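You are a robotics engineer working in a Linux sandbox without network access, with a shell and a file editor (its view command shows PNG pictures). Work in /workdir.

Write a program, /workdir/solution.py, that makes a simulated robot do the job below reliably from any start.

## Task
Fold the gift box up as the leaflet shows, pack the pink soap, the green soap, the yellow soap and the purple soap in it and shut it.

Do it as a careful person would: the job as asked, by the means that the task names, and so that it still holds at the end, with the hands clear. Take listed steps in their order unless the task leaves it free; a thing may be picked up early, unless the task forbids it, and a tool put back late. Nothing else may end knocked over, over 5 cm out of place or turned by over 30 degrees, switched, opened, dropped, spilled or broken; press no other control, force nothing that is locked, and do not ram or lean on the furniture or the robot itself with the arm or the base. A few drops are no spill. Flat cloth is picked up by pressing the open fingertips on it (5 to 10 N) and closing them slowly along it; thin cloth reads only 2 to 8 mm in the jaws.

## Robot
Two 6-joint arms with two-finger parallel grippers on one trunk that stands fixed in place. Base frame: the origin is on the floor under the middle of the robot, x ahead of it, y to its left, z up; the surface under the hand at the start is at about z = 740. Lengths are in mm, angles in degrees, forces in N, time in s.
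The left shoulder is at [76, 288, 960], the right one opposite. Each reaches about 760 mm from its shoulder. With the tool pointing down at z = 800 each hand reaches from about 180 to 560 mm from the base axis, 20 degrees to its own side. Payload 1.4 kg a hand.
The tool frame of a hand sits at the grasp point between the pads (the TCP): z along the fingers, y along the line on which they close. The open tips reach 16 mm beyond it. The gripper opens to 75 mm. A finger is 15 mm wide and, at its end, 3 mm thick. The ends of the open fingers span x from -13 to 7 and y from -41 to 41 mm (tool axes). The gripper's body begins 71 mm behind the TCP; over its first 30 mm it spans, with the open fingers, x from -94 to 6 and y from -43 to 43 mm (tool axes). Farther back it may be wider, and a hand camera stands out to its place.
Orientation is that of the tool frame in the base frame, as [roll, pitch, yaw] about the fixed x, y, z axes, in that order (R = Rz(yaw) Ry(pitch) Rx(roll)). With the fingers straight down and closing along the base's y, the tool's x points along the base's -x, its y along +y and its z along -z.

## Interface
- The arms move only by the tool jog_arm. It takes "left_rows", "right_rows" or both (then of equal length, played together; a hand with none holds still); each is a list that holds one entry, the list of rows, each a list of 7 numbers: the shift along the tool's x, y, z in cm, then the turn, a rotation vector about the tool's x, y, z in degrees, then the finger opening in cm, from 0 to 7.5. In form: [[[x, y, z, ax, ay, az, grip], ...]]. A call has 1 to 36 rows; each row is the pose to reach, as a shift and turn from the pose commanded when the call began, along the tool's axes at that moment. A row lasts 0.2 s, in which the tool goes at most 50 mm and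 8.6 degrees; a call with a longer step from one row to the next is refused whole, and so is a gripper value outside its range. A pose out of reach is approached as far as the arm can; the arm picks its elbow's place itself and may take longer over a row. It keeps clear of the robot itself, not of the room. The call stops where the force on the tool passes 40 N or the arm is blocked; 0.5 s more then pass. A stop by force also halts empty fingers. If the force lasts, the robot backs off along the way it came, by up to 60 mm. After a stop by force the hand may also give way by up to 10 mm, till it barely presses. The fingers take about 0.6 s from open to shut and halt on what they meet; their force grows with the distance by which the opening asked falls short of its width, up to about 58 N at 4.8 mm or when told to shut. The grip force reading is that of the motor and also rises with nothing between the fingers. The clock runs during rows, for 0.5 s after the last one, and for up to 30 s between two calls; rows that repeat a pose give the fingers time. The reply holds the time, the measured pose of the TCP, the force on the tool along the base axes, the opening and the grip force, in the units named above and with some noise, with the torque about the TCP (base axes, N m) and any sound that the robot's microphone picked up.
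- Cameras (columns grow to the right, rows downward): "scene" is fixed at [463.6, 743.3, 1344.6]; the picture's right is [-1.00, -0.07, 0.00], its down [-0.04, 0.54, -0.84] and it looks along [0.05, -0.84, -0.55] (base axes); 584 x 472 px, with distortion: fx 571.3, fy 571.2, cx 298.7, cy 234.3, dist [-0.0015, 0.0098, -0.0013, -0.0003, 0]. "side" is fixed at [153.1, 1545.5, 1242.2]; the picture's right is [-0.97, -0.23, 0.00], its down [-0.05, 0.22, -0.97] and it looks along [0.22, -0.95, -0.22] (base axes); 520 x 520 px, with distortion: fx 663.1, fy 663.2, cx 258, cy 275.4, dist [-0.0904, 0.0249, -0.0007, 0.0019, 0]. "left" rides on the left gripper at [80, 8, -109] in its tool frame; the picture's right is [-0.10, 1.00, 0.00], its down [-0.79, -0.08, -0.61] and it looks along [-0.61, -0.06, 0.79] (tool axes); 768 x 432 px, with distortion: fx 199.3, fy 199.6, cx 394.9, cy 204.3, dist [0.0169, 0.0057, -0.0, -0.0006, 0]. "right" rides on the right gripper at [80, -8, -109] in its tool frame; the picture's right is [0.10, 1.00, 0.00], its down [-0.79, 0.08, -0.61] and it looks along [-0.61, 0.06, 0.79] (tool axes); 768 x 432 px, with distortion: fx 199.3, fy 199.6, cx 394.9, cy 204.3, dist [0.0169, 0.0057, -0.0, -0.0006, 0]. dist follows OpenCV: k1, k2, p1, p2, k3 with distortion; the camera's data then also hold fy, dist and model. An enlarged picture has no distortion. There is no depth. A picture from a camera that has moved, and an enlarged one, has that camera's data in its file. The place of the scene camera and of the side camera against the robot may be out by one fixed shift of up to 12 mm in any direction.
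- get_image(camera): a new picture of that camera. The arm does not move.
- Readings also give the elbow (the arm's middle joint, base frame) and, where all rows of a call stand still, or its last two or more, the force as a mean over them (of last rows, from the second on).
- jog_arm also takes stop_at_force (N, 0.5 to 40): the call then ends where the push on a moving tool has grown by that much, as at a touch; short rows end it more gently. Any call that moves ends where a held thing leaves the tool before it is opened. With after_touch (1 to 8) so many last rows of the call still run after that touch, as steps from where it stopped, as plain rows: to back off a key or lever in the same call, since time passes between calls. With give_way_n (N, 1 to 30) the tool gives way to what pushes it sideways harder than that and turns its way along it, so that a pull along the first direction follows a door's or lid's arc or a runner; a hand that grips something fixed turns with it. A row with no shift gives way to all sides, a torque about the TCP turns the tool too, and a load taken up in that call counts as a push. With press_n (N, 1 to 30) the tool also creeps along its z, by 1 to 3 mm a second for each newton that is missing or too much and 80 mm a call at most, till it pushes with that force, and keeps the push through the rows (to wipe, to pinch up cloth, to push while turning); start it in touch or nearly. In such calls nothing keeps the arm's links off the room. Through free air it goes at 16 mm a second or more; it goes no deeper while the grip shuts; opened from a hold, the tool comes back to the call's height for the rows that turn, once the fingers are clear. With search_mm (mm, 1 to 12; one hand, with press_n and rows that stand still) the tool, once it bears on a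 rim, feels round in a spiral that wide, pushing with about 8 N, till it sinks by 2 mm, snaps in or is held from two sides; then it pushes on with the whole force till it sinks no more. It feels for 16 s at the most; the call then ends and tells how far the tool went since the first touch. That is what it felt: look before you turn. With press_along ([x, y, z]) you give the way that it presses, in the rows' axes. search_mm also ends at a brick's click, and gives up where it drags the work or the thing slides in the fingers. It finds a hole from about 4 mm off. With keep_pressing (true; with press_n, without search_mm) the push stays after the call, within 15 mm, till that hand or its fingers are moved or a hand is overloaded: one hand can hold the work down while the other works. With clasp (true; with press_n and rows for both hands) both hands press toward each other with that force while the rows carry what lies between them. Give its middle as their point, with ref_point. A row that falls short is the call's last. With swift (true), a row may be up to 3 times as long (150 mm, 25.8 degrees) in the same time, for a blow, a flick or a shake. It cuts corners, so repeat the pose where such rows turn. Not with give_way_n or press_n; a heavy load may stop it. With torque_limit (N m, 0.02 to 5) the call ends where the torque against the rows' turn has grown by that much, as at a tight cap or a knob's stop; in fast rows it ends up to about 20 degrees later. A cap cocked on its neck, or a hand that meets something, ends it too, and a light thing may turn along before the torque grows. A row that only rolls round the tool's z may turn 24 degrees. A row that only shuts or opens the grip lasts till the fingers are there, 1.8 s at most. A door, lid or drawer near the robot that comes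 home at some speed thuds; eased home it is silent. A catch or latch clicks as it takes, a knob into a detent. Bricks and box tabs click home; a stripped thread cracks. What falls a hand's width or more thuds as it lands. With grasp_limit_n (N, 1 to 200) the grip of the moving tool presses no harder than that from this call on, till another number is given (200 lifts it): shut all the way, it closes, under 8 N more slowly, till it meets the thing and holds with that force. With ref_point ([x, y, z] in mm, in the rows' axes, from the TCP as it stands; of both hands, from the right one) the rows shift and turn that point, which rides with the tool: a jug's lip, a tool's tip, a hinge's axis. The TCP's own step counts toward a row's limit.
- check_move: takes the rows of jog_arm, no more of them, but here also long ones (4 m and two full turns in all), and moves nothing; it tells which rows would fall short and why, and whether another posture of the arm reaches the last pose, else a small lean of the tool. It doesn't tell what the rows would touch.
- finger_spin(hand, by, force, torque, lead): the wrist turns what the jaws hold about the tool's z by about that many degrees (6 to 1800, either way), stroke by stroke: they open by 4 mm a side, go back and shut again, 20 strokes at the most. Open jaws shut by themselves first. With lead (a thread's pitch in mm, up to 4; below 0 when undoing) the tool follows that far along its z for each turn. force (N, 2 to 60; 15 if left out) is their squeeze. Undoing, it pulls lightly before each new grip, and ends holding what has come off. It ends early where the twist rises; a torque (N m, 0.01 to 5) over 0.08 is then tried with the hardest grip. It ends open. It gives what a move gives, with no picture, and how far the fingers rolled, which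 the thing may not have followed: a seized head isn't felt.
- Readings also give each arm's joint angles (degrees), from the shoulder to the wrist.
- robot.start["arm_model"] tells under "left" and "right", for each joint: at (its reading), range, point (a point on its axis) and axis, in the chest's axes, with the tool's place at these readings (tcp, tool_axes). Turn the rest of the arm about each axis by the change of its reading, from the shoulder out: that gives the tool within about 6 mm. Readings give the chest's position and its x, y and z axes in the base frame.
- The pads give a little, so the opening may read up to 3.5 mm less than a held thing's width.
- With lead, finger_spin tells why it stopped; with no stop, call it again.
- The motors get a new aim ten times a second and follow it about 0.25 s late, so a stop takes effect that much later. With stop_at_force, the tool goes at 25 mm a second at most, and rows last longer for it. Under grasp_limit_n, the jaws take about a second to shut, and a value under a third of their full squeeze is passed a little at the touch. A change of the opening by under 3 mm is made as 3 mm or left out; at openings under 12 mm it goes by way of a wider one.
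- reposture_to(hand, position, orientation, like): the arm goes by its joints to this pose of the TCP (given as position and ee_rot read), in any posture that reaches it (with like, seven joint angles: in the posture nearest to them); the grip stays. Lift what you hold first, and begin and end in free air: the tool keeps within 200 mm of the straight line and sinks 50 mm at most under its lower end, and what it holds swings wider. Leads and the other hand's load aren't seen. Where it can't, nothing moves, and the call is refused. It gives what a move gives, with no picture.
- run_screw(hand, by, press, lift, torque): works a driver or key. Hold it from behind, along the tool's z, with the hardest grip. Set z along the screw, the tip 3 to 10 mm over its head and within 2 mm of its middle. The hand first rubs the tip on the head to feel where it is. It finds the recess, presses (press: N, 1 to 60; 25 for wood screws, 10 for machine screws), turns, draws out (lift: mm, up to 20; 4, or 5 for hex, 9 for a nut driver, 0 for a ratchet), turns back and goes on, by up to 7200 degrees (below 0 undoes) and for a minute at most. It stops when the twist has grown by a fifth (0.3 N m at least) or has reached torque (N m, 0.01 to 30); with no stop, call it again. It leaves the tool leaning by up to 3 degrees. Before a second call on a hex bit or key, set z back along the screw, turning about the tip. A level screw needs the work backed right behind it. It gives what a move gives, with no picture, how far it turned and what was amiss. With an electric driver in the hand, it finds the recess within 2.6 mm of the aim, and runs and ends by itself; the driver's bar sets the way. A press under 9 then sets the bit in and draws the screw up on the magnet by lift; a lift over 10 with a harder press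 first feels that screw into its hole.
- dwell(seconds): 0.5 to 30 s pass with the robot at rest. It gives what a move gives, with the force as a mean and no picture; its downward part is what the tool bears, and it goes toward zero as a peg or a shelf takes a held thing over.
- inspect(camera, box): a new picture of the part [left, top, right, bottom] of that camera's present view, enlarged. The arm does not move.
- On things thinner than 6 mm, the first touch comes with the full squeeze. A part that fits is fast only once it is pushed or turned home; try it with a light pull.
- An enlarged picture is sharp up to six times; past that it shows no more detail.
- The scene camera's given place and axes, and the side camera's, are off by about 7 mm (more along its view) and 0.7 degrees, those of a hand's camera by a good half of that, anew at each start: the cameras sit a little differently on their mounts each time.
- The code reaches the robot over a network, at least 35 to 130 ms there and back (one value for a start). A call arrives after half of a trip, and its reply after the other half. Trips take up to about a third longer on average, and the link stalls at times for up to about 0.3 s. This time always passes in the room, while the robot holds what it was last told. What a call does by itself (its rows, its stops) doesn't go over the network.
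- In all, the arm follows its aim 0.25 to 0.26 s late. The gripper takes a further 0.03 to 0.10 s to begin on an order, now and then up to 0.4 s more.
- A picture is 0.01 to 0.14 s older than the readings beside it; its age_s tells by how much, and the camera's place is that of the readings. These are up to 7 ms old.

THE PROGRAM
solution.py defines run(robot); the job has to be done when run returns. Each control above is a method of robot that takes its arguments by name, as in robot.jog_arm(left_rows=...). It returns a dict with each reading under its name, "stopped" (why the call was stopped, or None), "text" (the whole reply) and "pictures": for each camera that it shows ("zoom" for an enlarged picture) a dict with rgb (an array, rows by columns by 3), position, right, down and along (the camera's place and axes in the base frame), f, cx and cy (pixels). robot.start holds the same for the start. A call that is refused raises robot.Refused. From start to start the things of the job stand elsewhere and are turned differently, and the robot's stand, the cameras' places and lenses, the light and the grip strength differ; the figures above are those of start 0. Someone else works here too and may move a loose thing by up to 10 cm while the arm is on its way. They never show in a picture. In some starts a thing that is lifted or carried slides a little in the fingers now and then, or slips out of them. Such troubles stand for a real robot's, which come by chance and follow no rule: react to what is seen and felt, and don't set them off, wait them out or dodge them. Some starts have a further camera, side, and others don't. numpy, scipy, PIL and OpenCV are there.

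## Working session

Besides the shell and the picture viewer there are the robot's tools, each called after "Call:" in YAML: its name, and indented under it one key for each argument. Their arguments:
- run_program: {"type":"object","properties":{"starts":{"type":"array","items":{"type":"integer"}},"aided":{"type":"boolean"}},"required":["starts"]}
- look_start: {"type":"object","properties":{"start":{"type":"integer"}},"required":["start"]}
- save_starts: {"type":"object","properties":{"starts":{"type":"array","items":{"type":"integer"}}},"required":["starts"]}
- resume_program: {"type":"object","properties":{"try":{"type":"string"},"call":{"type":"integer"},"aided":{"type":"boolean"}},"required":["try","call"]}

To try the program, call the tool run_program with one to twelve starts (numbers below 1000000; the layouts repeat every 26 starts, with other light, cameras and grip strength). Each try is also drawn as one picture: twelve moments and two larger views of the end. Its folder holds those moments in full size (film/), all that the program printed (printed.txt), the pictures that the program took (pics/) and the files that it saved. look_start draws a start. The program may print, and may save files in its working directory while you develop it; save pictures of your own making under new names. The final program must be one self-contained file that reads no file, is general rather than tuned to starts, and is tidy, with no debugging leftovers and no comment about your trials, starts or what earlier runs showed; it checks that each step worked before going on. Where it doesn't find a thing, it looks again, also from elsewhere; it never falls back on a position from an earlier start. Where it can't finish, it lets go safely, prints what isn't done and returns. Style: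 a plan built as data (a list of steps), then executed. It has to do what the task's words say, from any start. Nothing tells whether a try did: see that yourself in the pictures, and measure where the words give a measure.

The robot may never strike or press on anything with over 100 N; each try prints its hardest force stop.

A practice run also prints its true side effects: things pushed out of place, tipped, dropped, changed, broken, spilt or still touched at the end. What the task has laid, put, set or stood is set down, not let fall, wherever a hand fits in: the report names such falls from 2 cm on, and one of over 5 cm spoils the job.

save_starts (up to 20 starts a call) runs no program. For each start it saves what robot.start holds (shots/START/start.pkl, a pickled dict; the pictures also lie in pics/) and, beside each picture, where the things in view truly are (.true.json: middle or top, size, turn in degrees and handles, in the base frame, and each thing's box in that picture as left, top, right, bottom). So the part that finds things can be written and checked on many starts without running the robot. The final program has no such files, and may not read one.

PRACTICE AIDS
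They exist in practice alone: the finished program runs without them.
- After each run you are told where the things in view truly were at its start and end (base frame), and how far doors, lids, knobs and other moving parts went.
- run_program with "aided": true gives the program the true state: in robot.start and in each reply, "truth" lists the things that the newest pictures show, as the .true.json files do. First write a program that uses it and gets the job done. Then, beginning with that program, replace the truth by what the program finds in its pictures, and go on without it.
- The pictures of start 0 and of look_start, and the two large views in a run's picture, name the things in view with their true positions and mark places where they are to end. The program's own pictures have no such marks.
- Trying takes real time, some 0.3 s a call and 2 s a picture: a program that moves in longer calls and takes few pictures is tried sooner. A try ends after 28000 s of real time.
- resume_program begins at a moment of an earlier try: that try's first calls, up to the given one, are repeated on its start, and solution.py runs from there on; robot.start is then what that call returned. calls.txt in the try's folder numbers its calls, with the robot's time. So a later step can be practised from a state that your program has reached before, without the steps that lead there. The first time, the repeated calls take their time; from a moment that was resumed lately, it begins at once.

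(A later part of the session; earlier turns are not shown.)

View /workdir/tmp/a.png

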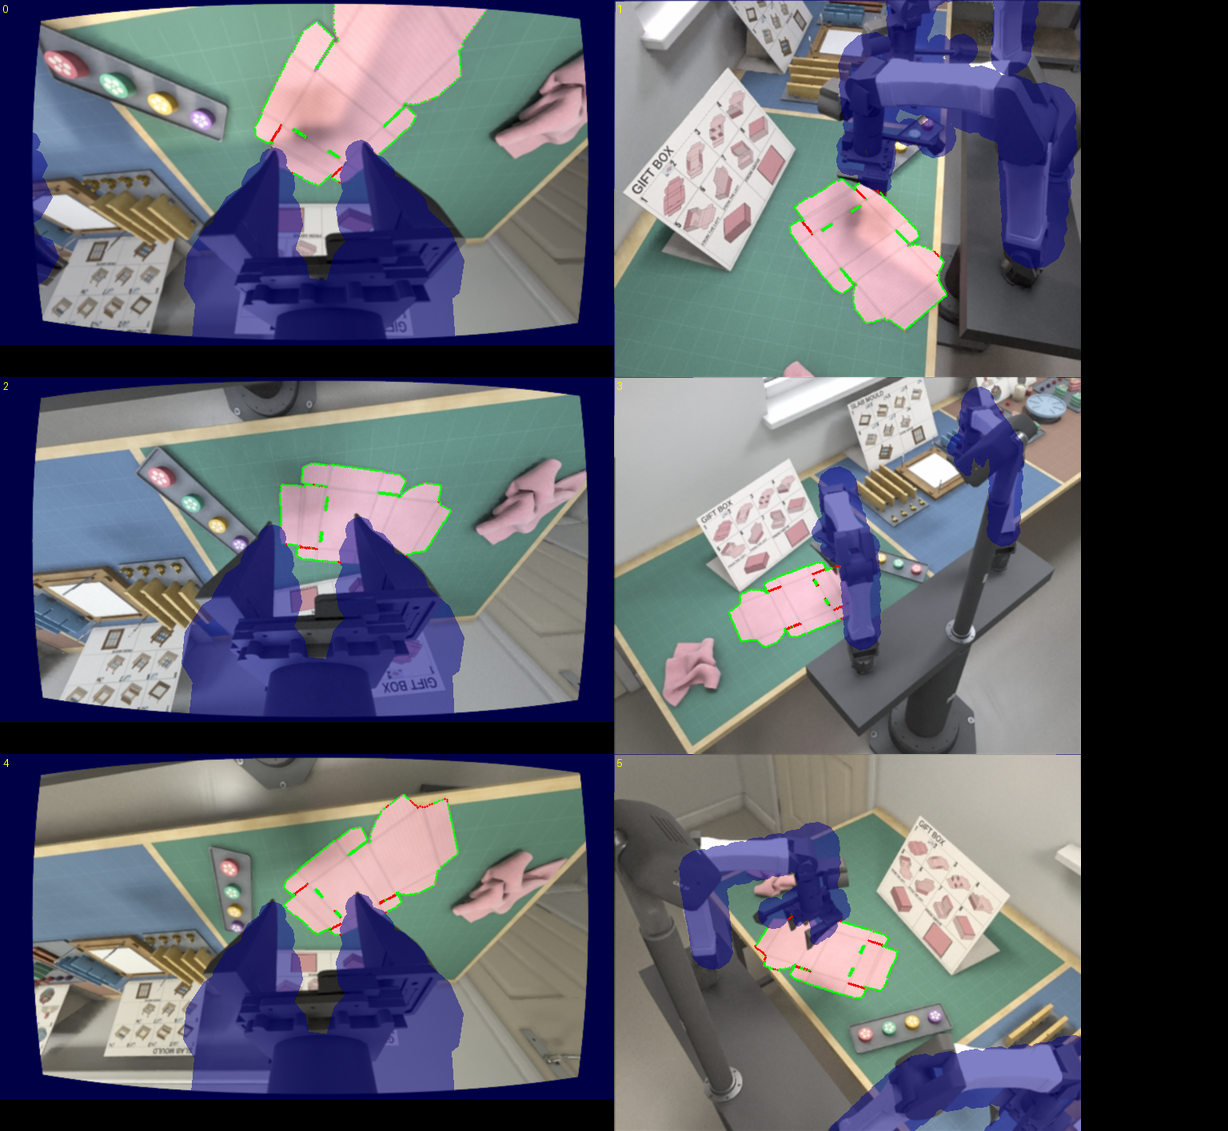

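```bash
cd /workdir; ls; wc -l src/* dev/*; cat src/a_geometry.py
```

```text
dev
lastz.sh
mk.sh
pics
runs
shots
solution.py
src
start0
tmp
tools_m.py
  136 src/a_geometry.py
  269 src/b_arms.py
  135 src/c_box.py
  256 src/d_vision.py
  103 dev/box.py
   24 dev/e1.py
   10 dev/e10.py
   25 dev/e11.py
   28 dev/e2.py
   21 dev/e3.py
   34 dev/e4.py
   18 dev/e5.py
   12 dev/e6.py
   12 dev/e7.py
   14 dev/e8.py
   10 dev/e9.py
   34 dev/flatfit.py
   33 dev/kin.py
   74 dev/lib0.py
  100 dev/mo.py
   71 dev/ops.py
   67 dev/prim.py
   25 dev/shut4.py
   44 dev/tru.py
  168 dev/two.py
 1723 total
"""Fold a roll-end gift box, pack four soaps in it and shut it.

The flat blank serves as a target to calibrate both arms and the cameras. From then on a
hinged model of the box is fitted to the pictures before and after every move. PLAN, near
the end of this file, lists the steps. Each step says when it counts as done and in which
ways the hands could do it; the box is slid to a better place when none is in reach.

The joints are soft, so every pose that is asked for also names the force that the hand
is to exert there, and the command is placed that much beyond it.

Lengths are in mm, angles in degrees, forces in N and torques in N m. The box frame has
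its origin under the middle of the base, x to the right side and y toward the lid.
"""
import itertools
from dataclasses import dataclass, field, replace
from functools import lru_cache

import cv2
import numpy as np
from scipy import ndimage, sparse
from scipy.optimize import least_squares
from scipy.sparse.csgraph import dijkstra
from scipy.spatial.transform import Rotation


class Setback(Exception):
    """A move did not go as planned; the step may be tried again."""


class Stuck(Exception):
    """The job cannot be carried on."""


# ---------------------------------------------------------------- geometry

TABLE = 740.0
X, Y, UP = np.eye(3)
ZERO = np.zeros(3)
DOWN = np.diag([-1.0, 1.0, -1.0])  # tool axes with the fingers down, closing along y
TIP = np.array([0.0, 0.0, 16.0])  # the end of the fingers in the tool frame


def vec(*values):
    return np.array(values, float)


def norm(v):
    return np.linalg.norm(v, axis=-1)


def cos_sin(angle):
    return np.cos(np.radians(angle)), np.sin(np.radians(angle))


def rot(vector):
    """Rotation matrix of a rotation vector."""
    return cv2.Rodrigues(np.radians(np.asarray(vector, float)))[0]


def rotation_vector(matrix):
    return Rotation.from_matrix(matrix).as_rotvec(degrees=True)


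def wrapped(angle):
    return (angle + 180) % 360 - 180


def tool_axes(fingers, closing):
    """Tool axes from the direction of the fingers and the line on which they close."""
    z = fingers / norm(fingers)
    y = closing - z * (closing @ z)
    y = y / norm(y)
    return np.stack([np.cross(y, z), y, z], axis=1)


def leaning(toward, lean, closing, tilt=0):
    """Axes of a hand that closes along one azimuth, with its top leaning toward another.

    tilt then swings it about its closing line.
    """
    c, s = cos_sin(toward)
    return rot(vec(-s, c, 0) * lean) @ rot(UP * (closing - 90)) @ DOWN @ rot(Y * tilt)


def placement(pose):
    """Origin and axes of one or many poses (x, y, yaw) on the table."""
    pose = np.asarray(pose, float)
    c, s = cos_sin(pose[..., 2])
    zero = np.zeros_like(c)
    axes = np.stack([c, -s, zero, s, c, zero, zero, zero, zero + 1], -1)
    return pose * [1, 1, 0] + UP * TABLE, axes.reshape(c.shape + (3, 3))


@dataclass(frozen=True, eq=False)
class Aim:
    """A hand with its tool point `at` on `point`, exerting a force and a torque there."""
    point: np.ndarray
    axes: np.ndarray
    gap: float = 0.0
    at: np.ndarray = field(default_factory=TIP.copy)
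    force: np.ndarray = field(default_factory=ZERO.copy)
    torque: np.ndarray = field(default_factory=ZERO.copy)

    @property
    def tcp(self):
        return self.point - self.axes @ self.at

    def but(self, **changes):
        return replace(self, **changes)

    def shifted(self, shift):
        return self.but(point=self.point + shift)

    def drawn_back(self, distance):
        return self.shifted(-distance * self.axes[:, 2])

    def unloaded(self):
        return self.but(force=ZERO, torque=ZERO)

    def placed(self, origin, axes):
        """The same aim seen from outside the frame that it was given in."""
        return Aim(origin + axes @ self.point, axes @ self.axes, self.gap, self.at,
                   axes @ self.force, axes @ self.torque)

    def flipped(self, flip=True):
        """The same fingertips with the hand turned half round."""
        signs = vec(-1, -1, 1) if flip else 1
        return self.but(axes=self.axes * signs, at=self.at * signs)

    def toward(self, other, part):
        def mix(name):
            return getattr(self, name) * (1 - part) + getattr(other, name) * part

        axes = self.axes @ rot(rotation_vector(self.axes.T @ other.axes) * part)
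        gap = mix('gap') if other.gap else 0.0
        return Aim(mix('point'), axes, gap, mix('at'), mix('force'), mix('torque'))
```

```bash
cd /workdir; cat src/b_arms.py
```

```text
# ---------------------------------------------------------------- arms

LIMITS = np.array([[-148, 173], [-88, 118], [22, 175], [-88, 88], [2, 178], [-118, 118]])
UPPER_ARM, FOREARM, WRIST_LINK, ELBOW_BEND = 264.0, 252.3, 74.2, 13.76
WRIST = vec(-44.2, 0, -166.1)  # the wrist's middle in the tool frame
SERVO_GIVE = np.degrees(1 / vec(78, 78, 78, 10.5, 10.5, 10.5))  # degrees per N m, as read
HIDDEN_GIVE = vec(0.05, 0.05, 0.05, 0.7, 0.6, 0.5)  # degrees per N m that no reading shows
USUAL_SAG = vec(0, 0, -0.1, 0.7, 0.6, 0)  # the same for the arm's own weight
USUAL_BAND = vec(0.12, 0.36, 0.4, 0.28, 0.16, 0.16)  # how far friction leaves a joint short
MAX_LEAD, MAX_TWIST = 105.0, 23.0  # a command farther from the hand reads as a blocked arm
TRUNK = 170.0  # the hands stay ahead of this x
COMFORT = 12.0  # spare degrees, or spare pairs of mm, beyond which no pose is preferred

# Corners of a hand's body and camera in the tool frame.
HULL = np.array([(x, side * width, z) for side in (-1, 1) for x, width, z in (
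    (102, 25, -90), (102, 25, -130), (-94, 55, -71), (8, 55, -71), (-44, 40, -200))], float)


def hand_balls(gap):
    """Balls (x, y, z, radius) that cover a hand, in the tool frame."""
    fingers = [(x, y + gap / 2, z, r) for x, y, z, r in (
        (0, 1, 8, 8), (-11, 3, -12, 17), (-24, 7, -38, 27), (-68, 8, -66, 24), (-14, 8, -66, 22))]
    paired = fingers + [(-72, 30, -84, 22), (-14, 30, -84, 22)]
    single = [(-44, 0, -120, 40), (-44, 0, -166, 44), (30, 0, -115, 20), (80, 0, -109, 30)]
    return np.array([(x, side * y, z, r) for x, y, z, r in paired for side in (-1, 1)] + single)


def placed_balls(aim):
    balls = hand_balls(aim.gap)
    return np.c_[balls[:, :3] @ aim.axes.T + aim.tcp, balls[:, 3]]


def apart(first, second):
    """The distance between two sets of balls."""
    centres = norm(first[:, None, :3] - second[None, :, :3])
    return (centres - first[:, None, 3] - second[None, :, 3]).min()


class Arm:
    """One arm's kinematics, its calibration and what it was last told."""

    def __init__(self, name, start):
        self.name = name
        self.side = 1 if name == 'right' else -1
        self.base = vec(60, -300 * self.side, 960)
        self.offset, self.sag, self.mount = np.zeros(6), USUAL_SAG, np.zeros(6)
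        self.band, self.heading = USUAL_BAND, np.zeros(6)
        self.read(start)
        eye, axes = camera_pose(start['pictures'][name])
        tcp, tool = self.reading
        self.camera = tool.T @ (eye - tcp), tool.T @ axes
        self.aim = Aim(tcp, tool, self.gap, ZERO)
        self.resume()

    def read(self, reply):
        tool = Rotation.from_euler('xyz', reply[self.name + '_ee_rot'], degrees=True)
        self.reading = vec(*reply[self.name + '_position']), tool.as_matrix()
        self.joints = self.inverse(*self.reading)
        self.gap = min(75.0, max(0.0, reply[self.name + '_finger_gap']))
        self.push = -vec(*reply[self.name + '_ft_force'])

    def resume(self):
        """Go on from where the hand is, after the robot has dropped its command."""
        self.command, self.trim = self.reading, np.zeros(6)
        self.aim = self.aim.unloaded()
        self.aim = self.actual().but(gap=self.gap)

    def forward(self, joints):
        """Joint points, joint axes, TCP and tool axes for one or many sets of joint angles."""
        q = np.radians(joints)[..., None]
        yaw = self.side * q[..., 0, :]
        out, across = np.cos(yaw) * X + np.sin(yaw) * Y, np.cos(yaw) * Y - np.sin(yaw) * X

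        def along(pitch):
            return np.sin(pitch) * out + np.cos(pitch) * UP

        pitch = q[..., 1, :] + q[..., 2, :] + q[..., 3, :]
        shoulder = self.base + 20 * out
        elbow = shoulder + UPPER_ARM * along(q[..., 1, :])
        fore = elbow + FOREARM * along(q[..., 1, :] + q[..., 2, :] - np.radians(ELBOW_BEND))
        wrist = fore + WRIST_LINK * along(pitch)
        unrolled = along(pitch + np.pi / 2)
        z = along(pitch) * np.sin(q[..., 4, :]) + self.side * across * np.cos(q[..., 4, :])
        roll = self.side * q[..., 5, :]
        x = unrolled * np.cos(roll) + np.cross(z, unrolled) * np.sin(roll)
        tool = np.stack([x, np.cross(z, x), z], -1)
        points = np.stack([shoulder - 20 * out, shoulder, elbow, fore, wrist, wrist], -2)
        axes = np.stack([self.side * UP + 0 * out, across, across, across,
                         self.side * unrolled, self.side * z], -2)
        return points, axes, wrist - tool @ WRIST, tool

    def inverse(self, tcp, tool):
        """Elbow-up joint angles; out of reach, the elbow's angle falls below its limit."""
        wrist = tcp + tool @ WRIST - self.base
        yaw = np.arctan2(wrist[..., 1], wrist[..., 0])
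        c, s = np.cos(yaw), np.sin(yaw)
        z = tool[..., 2]
        pitch = np.arctan2(z[..., 0] * c + z[..., 1] * s, z[..., 2]) % (2 * np.pi)
        sideways = np.arcsin(np.clip(z[..., 1] * c - z[..., 0] * s, -1, 1))
        out = norm(wrist[..., :2]) - 20 - WRIST_LINK * np.sin(pitch)
        up = wrist[..., 2] - WRIST_LINK * np.cos(pitch)
        fold = (out ** 2 + up ** 2 - UPPER_ARM ** 2 - FOREARM ** 2) / (2 * UPPER_ARM * FOREARM)
        bend = np.arccos(np.clip(fold, -1, 1))
        shoulder = np.arctan2(out, up) - np.arctan2(FOREARM * np.sin(bend),
                                                    UPPER_ARM + FOREARM * np.cos(bend))
        elbow = bend + np.radians(ELBOW_BEND) - np.maximum(fold - 1, 0)
        unrolled = np.stack([np.cos(pitch) * c, np.cos(pitch) * s, -np.sin(pitch)], -1)
        roll = np.arctan2((np.cross(unrolled, tool[..., 0]) * z).sum(-1),
                          (unrolled * tool[..., 0]).sum(-1))
        return np.degrees(np.stack([self.side * yaw, shoulder, elbow, pitch - shoulder - elbow,
                                    np.pi / 2 - self.side * sideways, self.side * roll], -1))

    def weight(self, joints):
        """The torque of the arm's own weight at each joint."""
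        points, axes, tcp, tool = self.forward(joints)
        upper, fore, wrist = np.moveaxis((points[..., 1:4, :] + points[..., 2:5, :]) / 2, -2, 0)
        torque = 0
        for last, middle, newtons in ((1, upper, 11.8), (2, fore, 9.3), (3, wrist, 4.4),
                                      (5, tcp + tool @ vec(-44, 0, -110), 8.8)):
            moment = np.cross(middle[..., None, :] - points, -UP * newtons / 1000)
            torque = torque + (moment * axes).sum(-1) * (np.arange(6) <= last)
        return torque

    def load(self, joints, aim):
        """The joint torques with which the hand exerts an aim's force and torque."""
        points, axes, _, _ = self.forward(joints)
        moment = np.cross(aim.point[..., None, :] - points, aim.force[..., None, :]) / 1000
        return ((moment + aim.torque[..., None, :]) * axes).sum(-1)

    def true_pose(self, joints, load=0):
        """Where the tool truly is when the joints read so."""
        return self.forward(joints + self.offset + self.sag * self.weight(joints)
                            - HIDDEN_GIVE * load)[2:]

    def true_camera(self, joints, load=0):
        tcp, tool = self.true_pose(joints, load)
        eye, axes = self.camera
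        return tcp + tool @ (eye + self.mount[:3]), tool @ rot(self.mount[3:]) @ axes

    def actual(self, at=None):
        """The present aim, moved to where the hand has truly got to."""
        tcp, tool = self.true_pose(self.joints, self.load(self.joints, self.aim))
        at = self.aim.at if at is None else at
        return self.aim.but(point=tcp + tool @ at, axes=tool, at=at)

    def spare(self, aim):
        """How well one or many aims suit the arm: the least of its margins, at most COMFORT."""
        joints = self.inverse(aim.tcp, aim.axes)
        states = [(joints - self.offset, aim.tcp, aim.axes)]
        margins = [np.full(joints.shape[:-1], COMFORT)]
        if aim.force.any():
            told = joints + self.load(joints, aim) * (SERVO_GIVE + HIDDEN_GIVE)
            states.append((told - self.offset, *self.forward(told)[2:]))
            margins.append((MAX_LEAD + 8 - norm(states[1][1] - aim.tcp)) / 2)
        for angles, tcp, tool in states:
            margins.append(np.minimum(angles - LIMITS[:, 0], LIMITS[:, 1] - angles).min(-1))
            margins.append((tcp[..., 0] + (tool[..., 0, :] @ HULL.T).min(-1) - TRUNK) / 2)
        return np.min(margins, axis=0)

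    def balls(self, aim):
        """Balls that cover the whole arm at an aim."""
        points = self.forward(self.inverse(aim.tcp, aim.axes))[0]
        links = [(*(points[link] + (points[link + 1] - points[link]) * k / count), radius)
                 for link, radius, count in ((1, 44, 6), (2, 40, 6), (3, 46, 2))
                 for k in range(count)]
        return np.vstack([links, placed_balls(aim)])

    def joints_at(self, aim):
        """What the joints read at an aim, and the torques they bear there."""
        joints = self.inverse(aim.tcp, aim.axes)
        load = self.load(joints, aim)
        return joints - self.offset - self.sag * self.weight(joints) + HIDDEN_GIVE * load, load

    def commands(self, way, step, turn):
        """Poses to command, one a row, that take the hand through the aims of a way."""
        poses = []
        before, _ = self.joints_at(self.aim.unloaded())
        for goal in way:
            start = self.aim
            count = max(1, norm(goal.point - start.tcp - start.axes @ goal.at) / step,
                        norm(rotation_vector(start.axes.T @ goal.axes)) / turn,
                        norm(goal.force - start.force) / 7,
                        abs(goal.gap - start.gap) / step / 1.2 if goal.gap else 0)
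            for part in np.linspace(0, 1, int(np.ceil(count)) + 1)[1:]:
                aim = start.toward(goal, part)
                free, _ = self.joints_at(aim.unloaded())
                if np.minimum(free - LIMITS[:, 0], LIMITS[:, 1] - free).min() < -6:
                    raise Setback(f'a pose is out of reach of the {self.name} arm')
                self.heading = np.where(abs(free - before) > 0.03, np.sign(free - before),
                                        self.heading)
                before = free
                lead = self.load(free + self.offset, aim) * (SERVO_GIVE + HIDDEN_GIVE)
                (here, there), (tool, turned) = self.forward(np.stack([free, free + lead]))[2:]
                lead /= max(1, norm(there - here) / MAX_LEAD,
                            norm(rotation_vector(tool.T @ turned)) / MAX_TWIST)
                told = free + lead + self.band * self.heading + self.trim
                told = np.clip(told, LIMITS[:, 0] - 1, LIMITS[:, 1] + 1)
                poses.append((*self.forward(told)[2:], aim.gap))
            self.aim = goal
        return self.within_row_limits(poses)

    def within_row_limits(self, poses):
        rows = []
        tcp, tool = self.command
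        for next_tcp, next_tool, gap in poses:
            turn = rotation_vector(tool.T @ next_tool)
            count = int(max(norm(next_tcp - tcp) / 47, norm(turn) / 8.2)) + 1
            rows += [(tcp + (next_tcp - tcp) * k / count, tool @ rot(turn * k / count), gap)
                     for k in range(1, count + 1)]
            tcp, tool = next_tcp, next_tool
        return rows


class Body:
    """The robot's two arms, moved by aims in the base frame."""

    def __init__(self, robot):
        self.robot = robot
        self.arms = [Arm(name, robot.start) for name in ('left', 'right')]
        self.clicks = 0

    def other(self, arm):
        return self.arms[arm is self.arms[0]]

    def take_in(self, reply):
        for arm in self.arms:
            arm.read(reply)
        heard = reply['text'].partition('heard:')[2].partition('\n')[0]
        self.clicks += heard.count('click')
        dev.reply(self, reply)  #D

    def wait(self, seconds):
        self.take_in(self.robot.dwell(seconds=seconds))

    def move(self, ways, step=12, turn=5, **options):
        """Take the hands through their ways together, by so many mm and degrees a row."""
        aims = {arm: arm.aim for arm in ways}
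        try:
            rows = {arm: arm.commands(way, step, turn) for arm, way in ways.items()}
        except Setback:
            for arm in ways:
                arm.aim = aims[arm]
            raise
        length = max(map(len, rows.values()))
        for first in range(0, length, 36):
            for arm, poses in rows.items():
                part = (poses + poses[-1:] * (length - len(poses)))[first:first + 36]
                tcp, tool = arm.command
                options[arm.name + '_rows'] = [[
                    [*(tool.T @ (p - tcp) / 10).tolist(), *rotation_vector(tool.T @ r).tolist(),
                     float(np.clip(gap, 0, 75)) / 10] for p, r, gap in part]]
                arm.command = part[-1][:2]
            reply = self.robot.jog_arm(**options)
            self.take_in(reply)
            if reply['stopped'] or 'out of reach' in reply['text']:
                for arm in ways:
                    arm.resume()
                raise Setback(f"the arm stopped ({reply['stopped'] or 'out of reach'})")

    def settle(self, arm):
        """In free air, correct the command by what friction and sag have left over."""
        for _ in range(3):
            wanted, _ = arm.joints_at(arm.aim)
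            arm.trim = arm.trim + np.clip(wanted - arm.joints, -3, 3)
            if norm(arm.actual().point - arm.aim.point) < 2:
                return
            self.move({arm: [arm.aim] * 2})
```

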